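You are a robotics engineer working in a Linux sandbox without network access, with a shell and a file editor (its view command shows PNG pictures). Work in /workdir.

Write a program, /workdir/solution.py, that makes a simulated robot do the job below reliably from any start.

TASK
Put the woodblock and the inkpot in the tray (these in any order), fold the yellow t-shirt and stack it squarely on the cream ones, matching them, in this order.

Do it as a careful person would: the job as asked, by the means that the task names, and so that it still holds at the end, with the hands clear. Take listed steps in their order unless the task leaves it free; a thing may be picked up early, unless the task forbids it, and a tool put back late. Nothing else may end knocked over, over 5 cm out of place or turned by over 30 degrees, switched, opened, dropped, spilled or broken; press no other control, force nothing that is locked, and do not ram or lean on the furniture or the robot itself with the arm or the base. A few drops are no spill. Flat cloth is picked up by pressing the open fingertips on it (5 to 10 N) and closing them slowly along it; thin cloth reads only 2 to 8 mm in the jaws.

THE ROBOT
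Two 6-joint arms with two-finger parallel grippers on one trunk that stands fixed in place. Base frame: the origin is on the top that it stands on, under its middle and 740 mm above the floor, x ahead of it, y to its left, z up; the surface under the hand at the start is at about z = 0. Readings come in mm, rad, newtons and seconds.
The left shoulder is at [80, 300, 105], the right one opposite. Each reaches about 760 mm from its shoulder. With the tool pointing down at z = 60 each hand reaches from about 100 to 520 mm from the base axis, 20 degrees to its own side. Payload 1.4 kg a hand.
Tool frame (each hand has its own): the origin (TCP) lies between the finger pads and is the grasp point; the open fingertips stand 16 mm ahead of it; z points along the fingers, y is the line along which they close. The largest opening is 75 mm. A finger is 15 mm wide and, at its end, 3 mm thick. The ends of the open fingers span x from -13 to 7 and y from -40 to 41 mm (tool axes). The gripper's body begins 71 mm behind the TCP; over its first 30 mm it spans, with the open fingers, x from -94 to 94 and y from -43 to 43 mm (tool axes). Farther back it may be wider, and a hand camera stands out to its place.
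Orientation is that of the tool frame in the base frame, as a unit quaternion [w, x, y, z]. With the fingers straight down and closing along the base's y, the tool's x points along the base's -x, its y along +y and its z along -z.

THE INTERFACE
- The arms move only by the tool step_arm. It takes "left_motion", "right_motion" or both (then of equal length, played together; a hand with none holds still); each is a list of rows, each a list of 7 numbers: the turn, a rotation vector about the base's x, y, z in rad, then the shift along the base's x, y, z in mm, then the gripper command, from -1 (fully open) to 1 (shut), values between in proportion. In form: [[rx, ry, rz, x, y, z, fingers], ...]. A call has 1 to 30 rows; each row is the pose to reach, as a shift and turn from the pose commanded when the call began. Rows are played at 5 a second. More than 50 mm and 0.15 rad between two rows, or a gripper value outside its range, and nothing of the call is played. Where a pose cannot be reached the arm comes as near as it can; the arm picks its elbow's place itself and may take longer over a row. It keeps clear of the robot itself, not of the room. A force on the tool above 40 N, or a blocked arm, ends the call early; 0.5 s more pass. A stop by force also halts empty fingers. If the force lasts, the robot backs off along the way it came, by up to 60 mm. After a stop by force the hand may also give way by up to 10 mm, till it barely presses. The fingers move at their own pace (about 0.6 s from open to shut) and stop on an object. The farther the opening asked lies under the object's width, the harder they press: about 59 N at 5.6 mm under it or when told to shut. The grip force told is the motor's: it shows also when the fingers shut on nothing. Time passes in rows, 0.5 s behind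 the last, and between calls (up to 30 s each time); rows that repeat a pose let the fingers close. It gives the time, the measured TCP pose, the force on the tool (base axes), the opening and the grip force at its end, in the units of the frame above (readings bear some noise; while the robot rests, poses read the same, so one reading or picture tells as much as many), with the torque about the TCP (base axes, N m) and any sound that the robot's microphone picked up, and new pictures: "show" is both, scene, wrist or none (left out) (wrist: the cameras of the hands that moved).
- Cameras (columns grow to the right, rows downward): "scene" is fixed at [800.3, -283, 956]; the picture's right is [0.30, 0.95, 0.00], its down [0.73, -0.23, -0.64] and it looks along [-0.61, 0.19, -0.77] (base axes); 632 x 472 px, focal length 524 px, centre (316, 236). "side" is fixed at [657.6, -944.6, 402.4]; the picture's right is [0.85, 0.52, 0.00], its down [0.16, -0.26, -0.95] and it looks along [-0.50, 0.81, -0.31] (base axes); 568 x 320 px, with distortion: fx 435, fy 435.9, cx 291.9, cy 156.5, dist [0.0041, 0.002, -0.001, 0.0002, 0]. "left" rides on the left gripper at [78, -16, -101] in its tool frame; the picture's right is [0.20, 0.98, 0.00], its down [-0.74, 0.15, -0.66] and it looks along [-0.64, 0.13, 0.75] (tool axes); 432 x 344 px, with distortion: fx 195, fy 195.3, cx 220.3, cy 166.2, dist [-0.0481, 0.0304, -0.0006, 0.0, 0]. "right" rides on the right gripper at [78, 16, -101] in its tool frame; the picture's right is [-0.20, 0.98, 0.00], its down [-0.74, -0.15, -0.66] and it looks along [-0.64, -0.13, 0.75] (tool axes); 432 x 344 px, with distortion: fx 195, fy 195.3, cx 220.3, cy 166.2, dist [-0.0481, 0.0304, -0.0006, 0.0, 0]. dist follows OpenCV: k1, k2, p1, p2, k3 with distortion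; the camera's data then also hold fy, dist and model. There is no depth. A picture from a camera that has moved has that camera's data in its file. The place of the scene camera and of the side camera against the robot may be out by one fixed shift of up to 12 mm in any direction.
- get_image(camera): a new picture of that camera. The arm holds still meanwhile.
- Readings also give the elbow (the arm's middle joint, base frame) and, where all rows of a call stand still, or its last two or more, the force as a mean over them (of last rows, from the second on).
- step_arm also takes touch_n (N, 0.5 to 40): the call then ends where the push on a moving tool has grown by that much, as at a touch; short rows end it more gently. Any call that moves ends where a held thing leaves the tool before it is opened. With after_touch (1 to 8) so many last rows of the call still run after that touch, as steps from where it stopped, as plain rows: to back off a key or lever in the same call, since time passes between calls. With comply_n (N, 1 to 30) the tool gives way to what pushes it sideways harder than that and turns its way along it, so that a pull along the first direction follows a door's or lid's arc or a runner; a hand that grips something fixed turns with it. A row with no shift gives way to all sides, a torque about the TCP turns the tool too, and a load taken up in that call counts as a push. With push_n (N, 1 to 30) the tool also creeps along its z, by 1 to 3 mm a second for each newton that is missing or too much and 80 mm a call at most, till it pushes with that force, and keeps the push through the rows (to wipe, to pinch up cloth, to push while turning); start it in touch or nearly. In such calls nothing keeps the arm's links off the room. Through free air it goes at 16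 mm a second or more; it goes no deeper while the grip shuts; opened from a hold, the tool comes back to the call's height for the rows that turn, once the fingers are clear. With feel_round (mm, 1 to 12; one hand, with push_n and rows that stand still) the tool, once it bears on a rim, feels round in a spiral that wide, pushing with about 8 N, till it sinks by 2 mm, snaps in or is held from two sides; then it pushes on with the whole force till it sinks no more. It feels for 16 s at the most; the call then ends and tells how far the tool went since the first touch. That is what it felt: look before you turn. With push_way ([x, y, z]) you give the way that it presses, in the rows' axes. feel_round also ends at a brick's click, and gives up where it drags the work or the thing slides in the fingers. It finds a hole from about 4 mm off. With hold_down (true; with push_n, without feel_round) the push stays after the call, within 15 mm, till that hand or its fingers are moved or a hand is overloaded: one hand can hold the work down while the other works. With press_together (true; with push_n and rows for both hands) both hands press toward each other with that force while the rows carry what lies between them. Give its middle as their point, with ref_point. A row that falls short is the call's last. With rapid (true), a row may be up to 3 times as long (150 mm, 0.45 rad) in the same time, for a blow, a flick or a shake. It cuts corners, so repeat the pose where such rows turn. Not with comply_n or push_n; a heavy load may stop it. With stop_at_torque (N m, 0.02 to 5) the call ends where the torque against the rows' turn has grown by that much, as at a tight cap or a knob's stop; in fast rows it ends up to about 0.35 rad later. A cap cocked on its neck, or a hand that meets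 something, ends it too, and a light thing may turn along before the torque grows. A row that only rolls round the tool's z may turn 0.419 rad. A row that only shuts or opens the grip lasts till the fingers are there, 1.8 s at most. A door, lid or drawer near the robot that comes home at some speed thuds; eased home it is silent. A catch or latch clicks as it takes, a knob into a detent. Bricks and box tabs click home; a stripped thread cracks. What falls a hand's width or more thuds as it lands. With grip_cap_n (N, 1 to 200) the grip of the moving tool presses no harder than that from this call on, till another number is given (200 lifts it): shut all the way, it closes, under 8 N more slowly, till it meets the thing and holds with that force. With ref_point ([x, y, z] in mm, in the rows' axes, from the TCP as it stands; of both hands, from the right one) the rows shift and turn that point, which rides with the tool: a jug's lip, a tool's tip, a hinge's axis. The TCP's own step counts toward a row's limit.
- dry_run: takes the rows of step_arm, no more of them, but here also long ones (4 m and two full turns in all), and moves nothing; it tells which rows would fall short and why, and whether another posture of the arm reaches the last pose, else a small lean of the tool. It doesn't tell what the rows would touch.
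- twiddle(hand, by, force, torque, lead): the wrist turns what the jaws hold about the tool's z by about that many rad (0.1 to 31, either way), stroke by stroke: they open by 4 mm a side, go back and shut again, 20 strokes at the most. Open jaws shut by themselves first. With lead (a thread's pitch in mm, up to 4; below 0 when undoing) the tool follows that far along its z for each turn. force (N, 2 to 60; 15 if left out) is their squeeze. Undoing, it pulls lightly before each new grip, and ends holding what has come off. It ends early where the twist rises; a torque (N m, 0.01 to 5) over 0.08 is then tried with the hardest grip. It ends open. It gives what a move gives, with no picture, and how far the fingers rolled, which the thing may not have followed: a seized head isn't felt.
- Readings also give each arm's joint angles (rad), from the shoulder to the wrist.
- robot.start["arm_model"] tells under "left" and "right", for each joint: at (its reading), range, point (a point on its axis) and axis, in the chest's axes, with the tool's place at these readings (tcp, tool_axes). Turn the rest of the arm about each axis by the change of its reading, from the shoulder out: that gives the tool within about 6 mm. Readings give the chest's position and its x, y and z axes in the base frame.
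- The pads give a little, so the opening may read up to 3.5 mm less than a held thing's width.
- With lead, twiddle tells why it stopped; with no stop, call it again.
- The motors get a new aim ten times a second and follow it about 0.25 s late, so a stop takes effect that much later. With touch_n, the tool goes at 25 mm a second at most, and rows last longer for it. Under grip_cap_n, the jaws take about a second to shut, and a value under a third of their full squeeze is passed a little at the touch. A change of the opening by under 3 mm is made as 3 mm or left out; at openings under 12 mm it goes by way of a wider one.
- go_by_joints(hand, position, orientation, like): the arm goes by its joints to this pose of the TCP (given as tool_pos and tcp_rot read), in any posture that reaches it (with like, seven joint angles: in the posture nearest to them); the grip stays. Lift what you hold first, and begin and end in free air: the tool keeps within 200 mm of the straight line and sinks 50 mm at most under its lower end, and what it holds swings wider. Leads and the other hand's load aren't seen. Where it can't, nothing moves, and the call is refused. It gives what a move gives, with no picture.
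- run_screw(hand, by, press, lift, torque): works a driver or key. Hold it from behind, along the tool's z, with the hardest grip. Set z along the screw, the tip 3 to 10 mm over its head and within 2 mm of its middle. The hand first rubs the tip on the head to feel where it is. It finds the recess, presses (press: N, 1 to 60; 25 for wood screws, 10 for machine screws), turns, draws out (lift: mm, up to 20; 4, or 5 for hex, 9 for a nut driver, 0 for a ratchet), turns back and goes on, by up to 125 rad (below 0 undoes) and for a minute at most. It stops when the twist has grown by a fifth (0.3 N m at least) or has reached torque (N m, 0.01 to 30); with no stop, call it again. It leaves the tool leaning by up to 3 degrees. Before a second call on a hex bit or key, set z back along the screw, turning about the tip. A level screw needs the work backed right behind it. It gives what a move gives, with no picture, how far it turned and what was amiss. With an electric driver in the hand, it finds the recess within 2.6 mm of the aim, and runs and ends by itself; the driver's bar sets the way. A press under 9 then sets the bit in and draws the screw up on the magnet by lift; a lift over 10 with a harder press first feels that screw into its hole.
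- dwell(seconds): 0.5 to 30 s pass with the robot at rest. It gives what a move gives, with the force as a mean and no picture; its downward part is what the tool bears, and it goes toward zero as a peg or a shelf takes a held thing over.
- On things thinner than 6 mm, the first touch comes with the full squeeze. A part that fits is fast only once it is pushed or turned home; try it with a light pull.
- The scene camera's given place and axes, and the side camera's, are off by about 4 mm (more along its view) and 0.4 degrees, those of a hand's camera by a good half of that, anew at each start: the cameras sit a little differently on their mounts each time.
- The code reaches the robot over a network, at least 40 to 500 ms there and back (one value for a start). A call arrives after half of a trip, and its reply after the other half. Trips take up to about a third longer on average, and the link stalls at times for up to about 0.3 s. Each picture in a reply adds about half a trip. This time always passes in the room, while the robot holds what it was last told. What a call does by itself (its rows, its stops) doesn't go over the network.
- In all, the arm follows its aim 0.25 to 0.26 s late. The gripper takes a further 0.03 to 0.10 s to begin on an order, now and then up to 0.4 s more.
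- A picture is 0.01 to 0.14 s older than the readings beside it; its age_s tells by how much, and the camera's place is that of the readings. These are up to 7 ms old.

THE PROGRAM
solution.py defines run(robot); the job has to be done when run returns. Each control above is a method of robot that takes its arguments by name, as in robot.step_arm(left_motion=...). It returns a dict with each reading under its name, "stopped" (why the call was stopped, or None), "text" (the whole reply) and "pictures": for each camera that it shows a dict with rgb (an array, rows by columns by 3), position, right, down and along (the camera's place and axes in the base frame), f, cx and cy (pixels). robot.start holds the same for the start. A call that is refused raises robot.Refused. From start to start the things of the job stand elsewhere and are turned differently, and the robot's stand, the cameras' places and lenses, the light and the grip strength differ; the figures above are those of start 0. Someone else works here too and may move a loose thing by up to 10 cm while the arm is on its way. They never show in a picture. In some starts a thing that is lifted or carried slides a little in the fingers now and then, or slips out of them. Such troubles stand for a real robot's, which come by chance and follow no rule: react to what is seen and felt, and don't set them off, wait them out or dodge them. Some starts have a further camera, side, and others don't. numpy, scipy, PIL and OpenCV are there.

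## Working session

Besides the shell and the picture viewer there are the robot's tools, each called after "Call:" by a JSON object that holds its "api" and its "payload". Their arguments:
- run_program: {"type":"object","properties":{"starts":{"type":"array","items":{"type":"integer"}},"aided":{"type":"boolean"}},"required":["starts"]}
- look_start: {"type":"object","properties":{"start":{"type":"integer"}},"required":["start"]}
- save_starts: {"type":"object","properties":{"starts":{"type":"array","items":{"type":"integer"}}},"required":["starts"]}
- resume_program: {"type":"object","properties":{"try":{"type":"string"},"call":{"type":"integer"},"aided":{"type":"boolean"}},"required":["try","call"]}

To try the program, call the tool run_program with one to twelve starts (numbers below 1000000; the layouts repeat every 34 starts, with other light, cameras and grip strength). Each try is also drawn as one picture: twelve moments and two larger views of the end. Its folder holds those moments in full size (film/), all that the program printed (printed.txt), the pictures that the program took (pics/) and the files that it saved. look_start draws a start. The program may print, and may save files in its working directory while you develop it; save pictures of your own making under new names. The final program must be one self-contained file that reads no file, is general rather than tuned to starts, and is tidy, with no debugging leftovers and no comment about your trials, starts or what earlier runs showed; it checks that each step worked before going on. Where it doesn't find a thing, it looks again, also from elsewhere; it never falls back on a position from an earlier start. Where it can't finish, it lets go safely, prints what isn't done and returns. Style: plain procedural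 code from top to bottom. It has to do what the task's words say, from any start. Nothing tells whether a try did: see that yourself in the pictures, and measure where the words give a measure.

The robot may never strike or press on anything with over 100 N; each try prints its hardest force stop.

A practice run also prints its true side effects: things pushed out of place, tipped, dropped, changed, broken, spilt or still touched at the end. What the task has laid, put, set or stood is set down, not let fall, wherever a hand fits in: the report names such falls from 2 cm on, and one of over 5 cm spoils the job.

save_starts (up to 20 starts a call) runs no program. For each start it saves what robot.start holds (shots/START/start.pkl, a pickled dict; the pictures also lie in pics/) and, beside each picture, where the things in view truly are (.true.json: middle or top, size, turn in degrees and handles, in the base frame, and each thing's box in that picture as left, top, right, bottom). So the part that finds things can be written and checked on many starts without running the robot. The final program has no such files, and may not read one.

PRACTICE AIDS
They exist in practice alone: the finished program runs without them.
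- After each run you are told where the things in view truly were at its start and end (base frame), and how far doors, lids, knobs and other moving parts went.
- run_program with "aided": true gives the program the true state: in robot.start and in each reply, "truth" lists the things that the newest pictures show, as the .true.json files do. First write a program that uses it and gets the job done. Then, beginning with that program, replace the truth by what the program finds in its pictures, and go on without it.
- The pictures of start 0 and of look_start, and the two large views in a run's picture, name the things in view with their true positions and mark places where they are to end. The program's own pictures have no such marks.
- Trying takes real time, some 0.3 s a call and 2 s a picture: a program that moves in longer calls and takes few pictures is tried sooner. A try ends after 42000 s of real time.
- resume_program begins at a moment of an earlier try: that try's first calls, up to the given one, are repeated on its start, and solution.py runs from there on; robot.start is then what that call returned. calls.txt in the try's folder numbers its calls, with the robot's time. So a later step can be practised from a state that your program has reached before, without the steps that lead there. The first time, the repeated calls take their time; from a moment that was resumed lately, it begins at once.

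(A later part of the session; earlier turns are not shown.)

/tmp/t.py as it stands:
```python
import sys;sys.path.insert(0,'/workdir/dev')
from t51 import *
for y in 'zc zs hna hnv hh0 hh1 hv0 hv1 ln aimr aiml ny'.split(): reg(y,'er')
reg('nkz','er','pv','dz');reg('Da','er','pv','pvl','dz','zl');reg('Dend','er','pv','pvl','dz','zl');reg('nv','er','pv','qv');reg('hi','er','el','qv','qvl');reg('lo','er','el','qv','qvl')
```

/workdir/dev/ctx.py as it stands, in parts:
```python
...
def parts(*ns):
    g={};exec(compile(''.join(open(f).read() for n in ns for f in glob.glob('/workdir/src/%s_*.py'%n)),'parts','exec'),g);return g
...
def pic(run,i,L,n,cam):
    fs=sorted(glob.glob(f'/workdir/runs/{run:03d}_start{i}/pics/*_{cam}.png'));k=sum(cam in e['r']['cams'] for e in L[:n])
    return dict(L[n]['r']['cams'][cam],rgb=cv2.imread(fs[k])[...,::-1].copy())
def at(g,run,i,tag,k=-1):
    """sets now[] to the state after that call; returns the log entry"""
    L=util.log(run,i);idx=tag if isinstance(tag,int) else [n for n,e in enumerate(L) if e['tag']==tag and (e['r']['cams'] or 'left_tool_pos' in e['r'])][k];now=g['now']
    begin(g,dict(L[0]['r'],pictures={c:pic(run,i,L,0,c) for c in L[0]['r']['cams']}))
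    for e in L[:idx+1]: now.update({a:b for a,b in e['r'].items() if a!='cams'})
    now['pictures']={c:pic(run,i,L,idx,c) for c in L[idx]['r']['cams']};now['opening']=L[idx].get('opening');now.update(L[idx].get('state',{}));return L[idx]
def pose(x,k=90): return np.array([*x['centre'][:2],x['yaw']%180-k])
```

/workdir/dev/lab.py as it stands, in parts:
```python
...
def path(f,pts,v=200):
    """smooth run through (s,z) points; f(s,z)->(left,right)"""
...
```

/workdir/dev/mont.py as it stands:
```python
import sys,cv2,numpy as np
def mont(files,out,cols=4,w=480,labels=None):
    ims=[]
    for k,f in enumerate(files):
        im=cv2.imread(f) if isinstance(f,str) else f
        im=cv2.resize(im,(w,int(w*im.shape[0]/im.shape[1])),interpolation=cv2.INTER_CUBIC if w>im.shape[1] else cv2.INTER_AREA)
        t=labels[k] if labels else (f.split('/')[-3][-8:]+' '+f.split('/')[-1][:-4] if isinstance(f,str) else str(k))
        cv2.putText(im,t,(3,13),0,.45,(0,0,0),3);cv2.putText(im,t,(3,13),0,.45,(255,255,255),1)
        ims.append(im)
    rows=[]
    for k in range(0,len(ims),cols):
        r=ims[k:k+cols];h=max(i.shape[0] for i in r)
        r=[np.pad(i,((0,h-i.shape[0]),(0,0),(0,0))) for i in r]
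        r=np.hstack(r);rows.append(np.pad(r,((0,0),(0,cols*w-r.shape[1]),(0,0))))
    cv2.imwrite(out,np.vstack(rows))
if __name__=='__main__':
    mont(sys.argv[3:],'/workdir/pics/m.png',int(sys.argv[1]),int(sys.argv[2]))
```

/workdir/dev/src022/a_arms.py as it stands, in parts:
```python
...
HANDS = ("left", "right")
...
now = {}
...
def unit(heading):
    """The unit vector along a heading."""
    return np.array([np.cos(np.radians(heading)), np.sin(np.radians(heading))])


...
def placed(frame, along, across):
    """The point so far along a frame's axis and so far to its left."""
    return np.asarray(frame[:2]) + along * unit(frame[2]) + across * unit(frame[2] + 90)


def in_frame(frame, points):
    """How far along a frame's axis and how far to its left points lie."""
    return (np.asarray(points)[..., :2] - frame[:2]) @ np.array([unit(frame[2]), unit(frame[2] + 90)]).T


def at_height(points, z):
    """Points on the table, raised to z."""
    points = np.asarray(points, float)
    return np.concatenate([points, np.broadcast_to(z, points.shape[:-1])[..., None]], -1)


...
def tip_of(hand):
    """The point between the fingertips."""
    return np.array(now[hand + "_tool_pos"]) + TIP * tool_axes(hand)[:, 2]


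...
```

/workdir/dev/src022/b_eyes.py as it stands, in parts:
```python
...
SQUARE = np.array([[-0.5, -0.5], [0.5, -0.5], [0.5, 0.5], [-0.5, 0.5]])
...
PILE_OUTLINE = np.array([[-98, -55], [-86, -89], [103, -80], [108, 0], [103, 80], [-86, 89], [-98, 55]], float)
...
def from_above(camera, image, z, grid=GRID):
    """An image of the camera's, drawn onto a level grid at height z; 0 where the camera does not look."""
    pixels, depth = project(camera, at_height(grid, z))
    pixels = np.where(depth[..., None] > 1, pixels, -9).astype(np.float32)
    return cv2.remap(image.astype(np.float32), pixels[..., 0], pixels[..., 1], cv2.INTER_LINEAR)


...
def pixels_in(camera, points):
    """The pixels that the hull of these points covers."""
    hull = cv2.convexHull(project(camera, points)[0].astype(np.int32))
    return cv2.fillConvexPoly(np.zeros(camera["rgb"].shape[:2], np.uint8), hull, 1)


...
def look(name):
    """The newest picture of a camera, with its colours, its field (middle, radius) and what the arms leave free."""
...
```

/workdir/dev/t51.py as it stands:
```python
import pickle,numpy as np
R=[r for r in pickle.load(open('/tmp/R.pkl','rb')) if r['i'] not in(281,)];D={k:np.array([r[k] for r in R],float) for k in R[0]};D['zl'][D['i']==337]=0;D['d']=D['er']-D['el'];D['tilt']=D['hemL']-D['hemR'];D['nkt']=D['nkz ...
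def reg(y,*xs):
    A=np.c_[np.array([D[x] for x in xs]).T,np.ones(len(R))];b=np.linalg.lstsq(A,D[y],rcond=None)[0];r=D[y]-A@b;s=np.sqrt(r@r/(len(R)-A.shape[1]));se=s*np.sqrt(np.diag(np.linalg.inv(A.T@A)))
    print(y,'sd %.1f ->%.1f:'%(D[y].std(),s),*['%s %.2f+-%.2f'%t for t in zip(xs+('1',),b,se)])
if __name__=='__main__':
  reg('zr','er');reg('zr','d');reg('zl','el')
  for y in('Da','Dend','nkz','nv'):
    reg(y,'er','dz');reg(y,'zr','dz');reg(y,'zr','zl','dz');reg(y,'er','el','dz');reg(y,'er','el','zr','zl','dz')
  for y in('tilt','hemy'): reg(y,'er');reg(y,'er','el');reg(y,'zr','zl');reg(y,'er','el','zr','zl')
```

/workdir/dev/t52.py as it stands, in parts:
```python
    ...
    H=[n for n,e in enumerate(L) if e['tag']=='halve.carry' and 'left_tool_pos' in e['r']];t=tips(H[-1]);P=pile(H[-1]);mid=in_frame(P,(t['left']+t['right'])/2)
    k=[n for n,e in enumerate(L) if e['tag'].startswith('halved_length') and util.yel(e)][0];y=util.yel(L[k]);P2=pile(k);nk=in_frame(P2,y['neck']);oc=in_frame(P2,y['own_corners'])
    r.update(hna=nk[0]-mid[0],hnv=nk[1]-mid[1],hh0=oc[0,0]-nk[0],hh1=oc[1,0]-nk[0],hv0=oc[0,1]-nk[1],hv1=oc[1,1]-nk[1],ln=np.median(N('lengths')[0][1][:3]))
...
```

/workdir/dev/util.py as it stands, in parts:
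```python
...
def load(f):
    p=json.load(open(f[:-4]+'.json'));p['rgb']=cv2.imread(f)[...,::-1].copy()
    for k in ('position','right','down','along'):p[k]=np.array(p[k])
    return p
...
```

```bash
cd /workdir; sed -i "s/k=\[n for n,e in enumerate(L) if e\['tag'\].startswith('halved_length') and util.yel(e)\]\[0\]/k=[n for n,e in enumerate(L) if n>H[-1] and e['tag'].startswith(('halved_length','take_side')) and util.yel(e)][0]/" dev/t52.py; python3 dev/t52.py; python3 /tmp/t.py
```

```text
   i  lay   er   zr   zc   zs  hna  hnv  hh0  hh1  hv0  hv1   ln aimr aiml   pa   pv  pvl  nkz   ny   qv  qvl   nv   lo   hi  lo0  hi0
 328   22  -12   -2    3    4  -27   16   46   65  -94  133  234    3   12   67   76   85  -54   10   60   72   11  -88   93 -121  112
 292   20  -12   -4    2    2  -23   15   55   40 -145  140  232    9   12   85   77   80  -58   -3   55   60    1  -91   87 -100  117
 281    9  -12   -5    4    2   96   79   17   47  -95   75  234    0   -2  -62   17   25  -33   12   56   61   20 -110   92  -93  145
 338   32  -10   -1    3    1  -13   11   22   43 -119  138  230   16    0   63   91   80  -69   -7   61   68   -9  -90  102  -81  124
 310    4  -10   -3    0   -1  -11   23   21   29 -118  129  226  -15   13   44   70   69  -36    4   61   59   13  -94   84 -101  112
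 309    3   -8   -1    3    0  -34   17   94   54 -110  114  236   -2    0   66   75   76  -49    7   64   70   11  -88   94 -112  118
 273    1   -7    1    3    1  -29   14   72   38  -73  137  226   -6   13   60   83   83  -54   -7   61   63   14  -85   85 -110  110
 315    9   -6   -3    5    2  -12    9   39   44  -63  144  226    2   12   59   82   82  -75    8   61   67   -2  -82   90  -97  118
 311    5   -6    0    5   -0  -33    9   43   58 -102  139  230   -8   10   60   78   91  -52   11   66   74    7  -78   84 -104  120
 320   14   -6    0    3    3  -35   12   90   51 -119  136  228   -4   13   67   77   91  -64    6   65   74    7  -86  102 -125  105
 361   21   -4    0    5    2  -11   11   49   53 -132  117  240   16    8   58   86   85  -71  -13   50   55  -25 -100   78 -115  107
 278    6   -4   -1    5    5  -25    8   59   26 -116  138  222   -4   10   60   89   87  -62   -9   63   71    3 -105   91  -93  110
 324   18   -3    1    2    2  -29    5   81   62 -129  124  230    1    0   66   93   86  -83   -3   65   73  -11  -91  103 -106  105
 336   30   -3   -1    3    1  -31   14   58   37 -122  135  234   -8   12   62   79   74  -59    1   67   66   11  -95   90 -100  117
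 323   17   -3   -0    3    1  -28    9   62   35  -92  129  220   -1    7   62   79   88  -54    2   67   76    9  -89   93 -107   99
 274    2   -2    3    5    1  -30    5   51   51 -101  154  228   -5   14   56   90   89  -74    8   65   61  -14 -100   84 -109  117
 318   12   -2   -1    2    3  -27   18   71   45  -90  135  230   -8   20   58   79   75  -62    7   67   64    8  -89   91 -107  118
 327   21   -2    0    5    1  -23   18   56   47 -120  140  248    4    4   60   79   80  -58    8   62   61   -6 -104   76 -106  113
 288   16   -1    1    4    1  -31   -4   77   60 -104  156  234    2   16   71   96   97  -75  -11   66   72  -17  -89   88 -112  108
 329   23    1   -0    6    1  -29   -2   84   54  -61  151  216   -5    0   65   99   87  -76   -0   71   68   -5  -78   93 -117   96
 331   25    1    1    4   -0  -28   -0   55   51  -82  145  220   -7    7   58   93   90  -61   -6   72   77   16  -88   91 -108  106
 321   15    2    1    2    2  -32    4   71   65  -72  140  232  -15    8   55   93   89  -66   10   69   75    2  -90   82 -100  115
 339   33    3    1    3    5  -30    4  126   26  -98  130  214   -9   19   63   94   89  -76    2   70   74    0  -79   89 -113  112
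 330   24    3    1    3    3  -26   15   44   39  -83  139  226  -10   10   68   87   78  -64   -5   69   71   10  -79   95  -91  167
 298   26    4    5    3   -0  -21    0   64   34  -76  149  226  -13    4   46   97   92  -76   -3   67   62  -11  -89   97 -107  116
 306    0    5    3    3   -0  -31    2   98   57 -105  157  236   -7   16   59   92   93  -70    8   73   64    4  -77   91 -120  116
 334   28   10    5    5    2  -29   -1   41   47  -83  159  212  -12   12   56  105   93  -79   -5   77   71   -1 -108   99 -102  109
 319   13   16    9    2    3  -17  -10   39   42  -75  162  218    0    6   52  125   94 -105  -22   88   75  -11  -90  101 -107  118
 313    7   16    9    7    1  -26    6   53   37  -86  137  218   -9    0   59  115   78 -102  -15   84   68   -9  -81  103 -107  118
 337   31   22   10    5    3  -36  -11   21   84  -42  164  254    6    0   74  112  105  -75    4   60   65   -3 -120   62  -73  148
 291   19   25    9   -0    2  -25  -15   21   88  -49  152  228  -12    8   63  122  107  -95   -2   89   84    1  -80  100  -85  120
 283   11   25    6   -3    4  -20   -8   18   79  -47  158  214   -6   23   50  122   97  -96  -11   88   66  -12  -84   72 -110  121
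 333   27   34    9    6    3  -24   -7   34   79  -46  150  230  -21   22   54  118   89 -100    7   67   62  -14  -81   83  -99  175
zc sd 1.9 ->2.0: er -0.00+-0.03 1 3.30+-0.36
zs sd 1.5 ->1.5: er 0.03+-0.02 1 1.71+-0.28
hna sd 6.7 ->6.9: er -0.03+-0.11 1 -25.76+-1.24
hnv sd 9.5 ->5.7: er -0.67+-0.09 1 7.20+-1.03
hh0 sd 24.9 ->24.2: er -0.74+-0.38 1 58.29+-4.35
hh1 sd 15.9 ->13.6: er 0.78+-0.21 1 48.87+-2.45
hv0 sd 26.8 ->18.9: er 1.72+-0.29 1 -95.87+-3.39
hv1 sd 12.3 ->10.2: er 0.65+-0.16 1 140.19+-1.83
ln sd 9.3 ->9.5: er -0.12+-0.15 1 228.21+-1.71
aimr sd 8.4 ->7.9: er -0.31+-0.12 1 -3.47+-1.42
aiml sd 6.5 ->6.6: er 0.09+-0.10 1 9.58+-1.19
ny sd 8.3 ->8.3: er -0.19+-0.13 1 -0.23+-1.49
nkz sd 16.0 ->6.4: er 0.06+-0.26 pv -1.03+-0.19 dz 0.36+-0.19 1 23.08+-16.99
Da sd 36.5 ->13.2: er -0.44+-0.60 pv 2.68+-0.48 pvl -1.12+-0.45 dz -1.94+-0.46 zl -3.71+-1.22 1 -159.12+-46.18
Dend sd 31.6 ->15.1: er 0.26+-0.69 pv 1.98+-0.54 pvl -1.28+-0.51 dz -0.67+-0.52 zl -3.57+-1.39 1 -64.00+-52.78
nv sd 10.2 ->7.3: er 0.49+-0.27 pv -1.03+-0.22 qv 0.79+-0.21 1 39.58+-19.22
hi sd 9.3 ->7.3: er -0.46+-0.17 el -0.82+-0.49 qv 0.45+-0.27 qvl 0.92+-0.43 1 -2.78+-22.14
lo sd 9.7 ->9.5: er -0.23+-0.21 el -0.41+-0.64 qv 0.44+-0.35 qvl 0.42+-0.55 1 -147.43+-28.52
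```

```bash
cd /workdir
cat > dev/t53.py <<'EOF'
"""colours in the sightings: pile top, table, board"""
import sys;sys.path.insert(0,'/workdir/dev')
from ctx import *
np.set_printoptions(precision=2,suppress=True,linewidth=220,legacy='1.25')
g=parts('a','b','c','e');globals().update({k:v for k,v in g.items() if k[0]!='_'})
for spec in sys.argv[1:]:
  run,ids=spec.split(':');run=int(run)
  for i in map(int,ids.split(',')):
    L=util.log(run,i);out=[]
    for k,e in enumerate(L):
        for x in e['r'].get('truth') or []:
            if x['name'].startswith('folded') and x['centre'][2]>30: T=pose(x)
        for n in e.get('notes',[]):
            if n[0]=='sight':
                at(g,run,i,k);h=n[1];c=look(h);a=60 if h=='left' else -50;H=np.stack([c['warm'],c['golden'],c['bright']],-1)
                def med(u,v,z,s=12): m=pixels_in(c,at_height([placed(T,a+u+p*s,v+q*s) for p,q in 2*SQUARE],z))*c['free']>0;return np.median(H[m],0) if m.any() else np.full(3,np.nan)
                out+=[h[0],med(0,40,48,25),med(0,160,0)]
    print(i,*out)
EOF
python3 dev/t53.py 22:306,310,318,321,324,331,333,334,336,337,338,361 21:315,327,313,320,328,330,311,329,309,319,323,339; python3 - <<'EOF'
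import sys;sys.path.insert(0,'/workdir/dev')
from ctx import *
fs=sorted(glob.glob('/workdir/runs/022_start337/pics/*_left.png'));mont([cv2.imread(f) for f in fs[:15]],'/workdir/pics/m.png',5,300,[f[-12:] for f in fs[:15]])
EOF
```

```text
306 l [0.08 0.01 0.45] [-0.01 -0.   -0.07] r [ 0.12  0.03 -0.08] [ 0.01  0.03 -0.51]
310 l [0.08 0.01 0.19] [-0.    0.01  0.01] r [ 0.11  0.01 -0.03] [ 0.02  0.03 -0.18]
318 l [0.08 0.   0.5 ] [-0.   -0.01 -0.03] r [ 0.11  0.02 -0.05] [ 0.02  0.02 -0.22]
321 l [0.06 0.   0.13] [-0.02 -0.   -0.13] r [ 0.12  0.05 -0.26] [0.01 0.04 0.12]
324 l [0.06 0.02 0.37] [-0.01 -0.01  0.03] r [0.11 0.02 0.24] [ 0.01  0.03 -0.19]
331 l [0.05 0.01 0.13] [ 0.01  0.01 -0.26] r [ 0.12  0.04 -0.18] [0.02 0.03 0.03]
333 l [0.08 0.01 0.51] [-0.   -0.   -0.09] r [0.11 0.01 0.16] [ 0.02  0.03 -0.25]
334 l [ 0.06  0.02 -0.03] [ 0.01  0.01 -0.23] r [ 0.12  0.04 -0.05] [ 0.03  0.05 -0.31]
336 l [0.08 0.02 0.47] [ 0.01  0.01 -0.14] r [ 0.12  0.05 -0.06] [ 0.01  0.02 -0.11]
337 l [-0.01  0.01 -0.12] [-0.1  -0.01 -0.63] r [ 0.11  0.01 -0.03] [0.02 0.03 0.01]
338 l [0.06 0.01 0.28] [ 0.    0.01 -0.16] r [ 0.12  0.05 -0.26] [ 0.02  0.03 -0.36]
361 l [0.07 0.01 0.07] [-0.    0.01 -0.16] r [ 0.11  0.04 -0.3 ] [0.02 0.05 0.14]
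315 l [ 0.06 -0.    0.46] [-0.01 -0.01 -0.01] r [0.1  0.01 0.06] [ 0.01  0.04 -0.37]
327 l [0.07 0.01 0.33] [-0.01  0.   -0.04] r [ 0.13  0.05 -0.21] [0.02 0.03 0.11]
313 l [0.07 0.   0.18] [ 0.01 -0.   -0.16] r [ 0.11  0.03 -0.06] [ 0.03  0.04 -0.04]
320 l [0.06 0.02 0.18] [ 0.01  0.01 -0.15] r [0.1  0.   0.01] [ 0.02  0.04 -0.13]
328 l [0.06 0.03 0.05] [ 0.01  0.01 -0.01] r [ 0.12  0.04 -0.11] [ 0.02  0.03 -0.19]
330 l [ 0.   -0.02  0.34] [ 0.   -0.   -0.22] r [0.1  0.   0.46] [ 0.03  0.04 -0.4 ]
311 l [0.04 0.01 0.16] [ 0.    0.01 -0.12] r [ 0.11  0.05 -0.28] [0.02 0.04 0.05]
329 l [ 0.06  0.02 -0.03] [-0.01  0.   -0.21] r [ 0.13  0.04 -0.  ] [ 0.02  0.04 -0.23]
309 l [0.08 0.03 0.15] [ 0.02  0.01 -0.1 ] r [ 0.12  0.03 -0.11] [ 0.02  0.02 -0.23]
319 l [0.06 0.02 0.33] [-0.    0.01 -0.22] r [ 0.1  -0.01  0.5 ] [ 0.02  0.04 -0.49]
323 l [0.06 0.01 0.31] [-0.   -0.01 -0.01] r [0.13 0.04 0.1 ] [0.02 0.03 0.01]
339 l [0.07 0.03 0.29] [ 0.01  0.01 -0.24] r [ 0.12  0.05 -0.29] [ 0.01  0.03 -0.52]
```

View /workdir/pics/m.png

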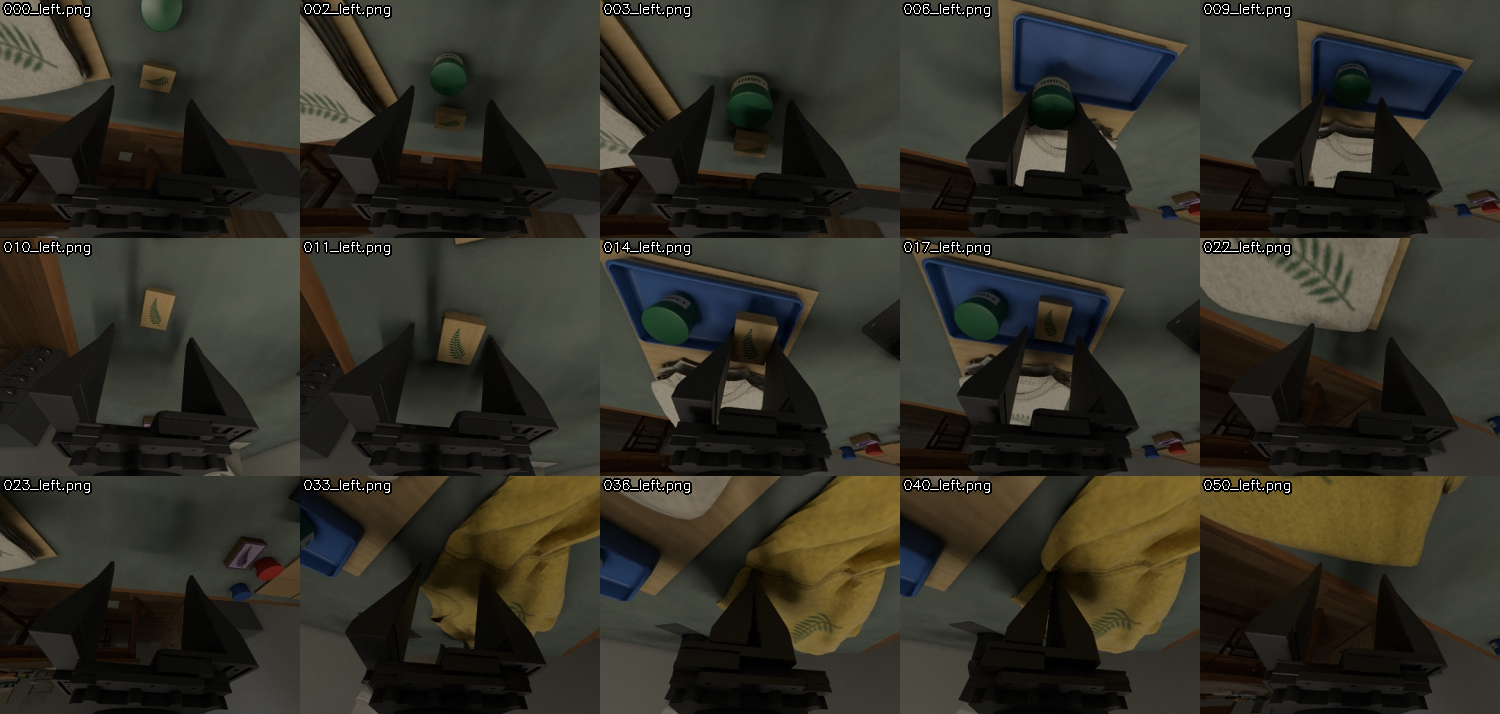

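```bash
cd /workdir; cat > dev/t54.py <<'EOF'
"""halved shirts in the pile's frame (scene camera set right by the truth), hands as read at the release. RUN:ids"""
import sys;sys.path.insert(0,'/workdir/dev')
from ctx import *
import pickle
g=parts('a','b','c','e');globals().update({k:v for k,v in g.items() if k[0]!='_'});ims=[];labs=[];R={r['i']:r for r in pickle.load(open('/tmp/R.pkl','rb'))}
for spec in sys.argv[1:]:
  run,ids=spec.split(':');run=int(run)
  for i in map(int,ids.split(',')):
    L=util.log(run,i)
    def tips(n):
        for e in L[:n+1]: now.update({k:v for k,v in e['r'].items() if k!='cams'})
        return {h:tip_of(h) for h in HANDS}
    def pile(n): return pose([x for e in L[:n+1] for x in e['r'].get('truth') or [] if x['name'].startswith('folded') and x['centre'][2]>30][-1])
    s=[n for n,e in enumerate(L) if any(x[0]=='sight' for x in e.get('notes',[]))][0];sh=np.append(pile(s)[:2]-[x[3] for x in L[s]['notes'] if x[0]=='sight'][0][:2],0)
    H=[n for n,e in enumerate(L) if e['tag']=='halve.carry' and 'left_tool_pos' in e['r']];t=tips(H[-1]);P=pile(H[-1])
    k=[n for n,e in enumerate(L) if e['tag'].startswith('halved_length') and 'scene' in e['r']['cams']][0];c=pic(run,i,L,k,'scene');c['position']=np.array(c['position'])+sh;P2=pile(k)
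    u,v=np.meshgrid(np.arange(-190,170.),np.arange(-290,170.),indexing='ij');G=P2[:2]+u[...,None]*unit(P2[2])+v[...,None]*unit(P2[2]+90)
    im=np.ascontiguousarray(from_above(c,c['rgb'][...,::-1],52,G).astype(np.uint8));px=lambda q:(int(q[1]+290),int(q[0]+190))
    for h in HANDS: cv2.circle(im,px(in_frame(P,t[h])),4,(0,0,255),-1)
    cv2.polylines(im,[np.array([px(q) for q in PILE_OUTLINE])],True,(255,0,0),1)
    y=util.yel(L[k])
    if y:
        for q in y['own_corners'][:2]+[y['neck']]: cv2.circle(im,px(in_frame(P2,q)),3,(0,150,0),-1)
    ims.append(im);labs.append('%d er %.0f'%(i,R[i]['er']) if i in R else str(i))
mont(ims,'/workdir/pics/m.png',4,460,labs)
EOF
python3 dev/t54.py 22:333,337 20:291,283 21:313,319 22:334,321 21:328 20:292 22:338,310
```

```text
Traceback (most recent call last):
  File "/workdir/dev/t54.py", line 16, in <module>
    k=[n for n,e in enumerate(L) if e['tag'].startswith('halved_length') and 'scene' in e['r']['cams']][0];c=pic(run,i,L,k,'scene');c['position']=np.array(c['position'])+sh;P2=pile(k)
      ~~~~~~~~~~~~~~~~~~~~~~~~~~~~~~~~~~~~~~~~~~~~~~~~~~~~~~~~~~~~~~~~~~~~~~~~~~~~~~~~~~~~~~~~~~~~~~~~~^^^
IndexError: list index out of range
```

View /workdir/pics/m.png

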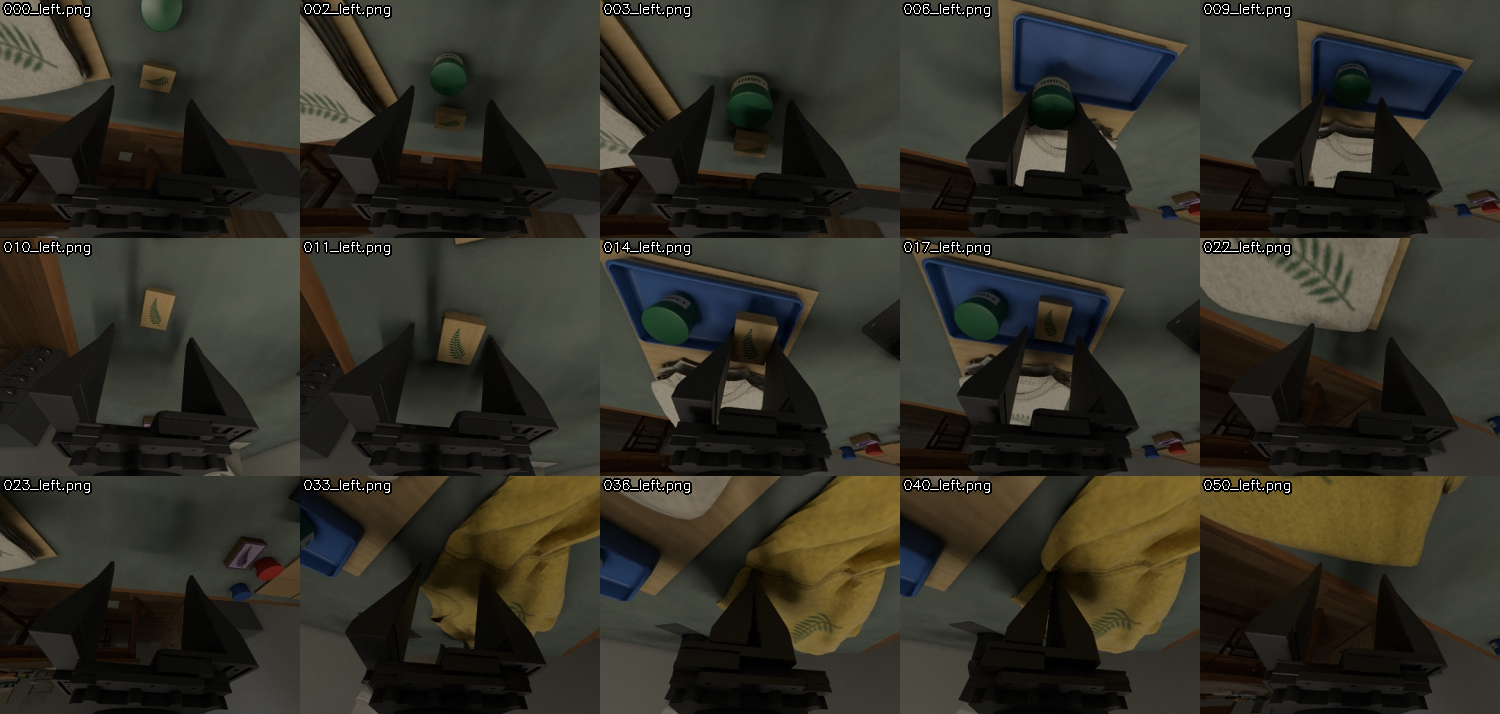

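```bash
cd /workdir && wc -l src/*.py && cat dev/build.sh
```

```text
  308 src/a_arms.py
  269 src/b_eyes.py
  158 src/c_hands.py
  100 src/d_things.py
  252 src/e_shirt.py
  140 src/f_run.py
 1227 total
#!/bin/bash
# build.sh [extra parts]: solution.py = src + extras; without extras the '# dev' lines are left out
cd /workdir; if [ $# = 0 ]; then cat src/[a-f]_*.py | grep -v '  # dev$' > solution.py; else cat src/[a-f]_*.py "$@" > solution.py; fi; wc -l solution.py
```

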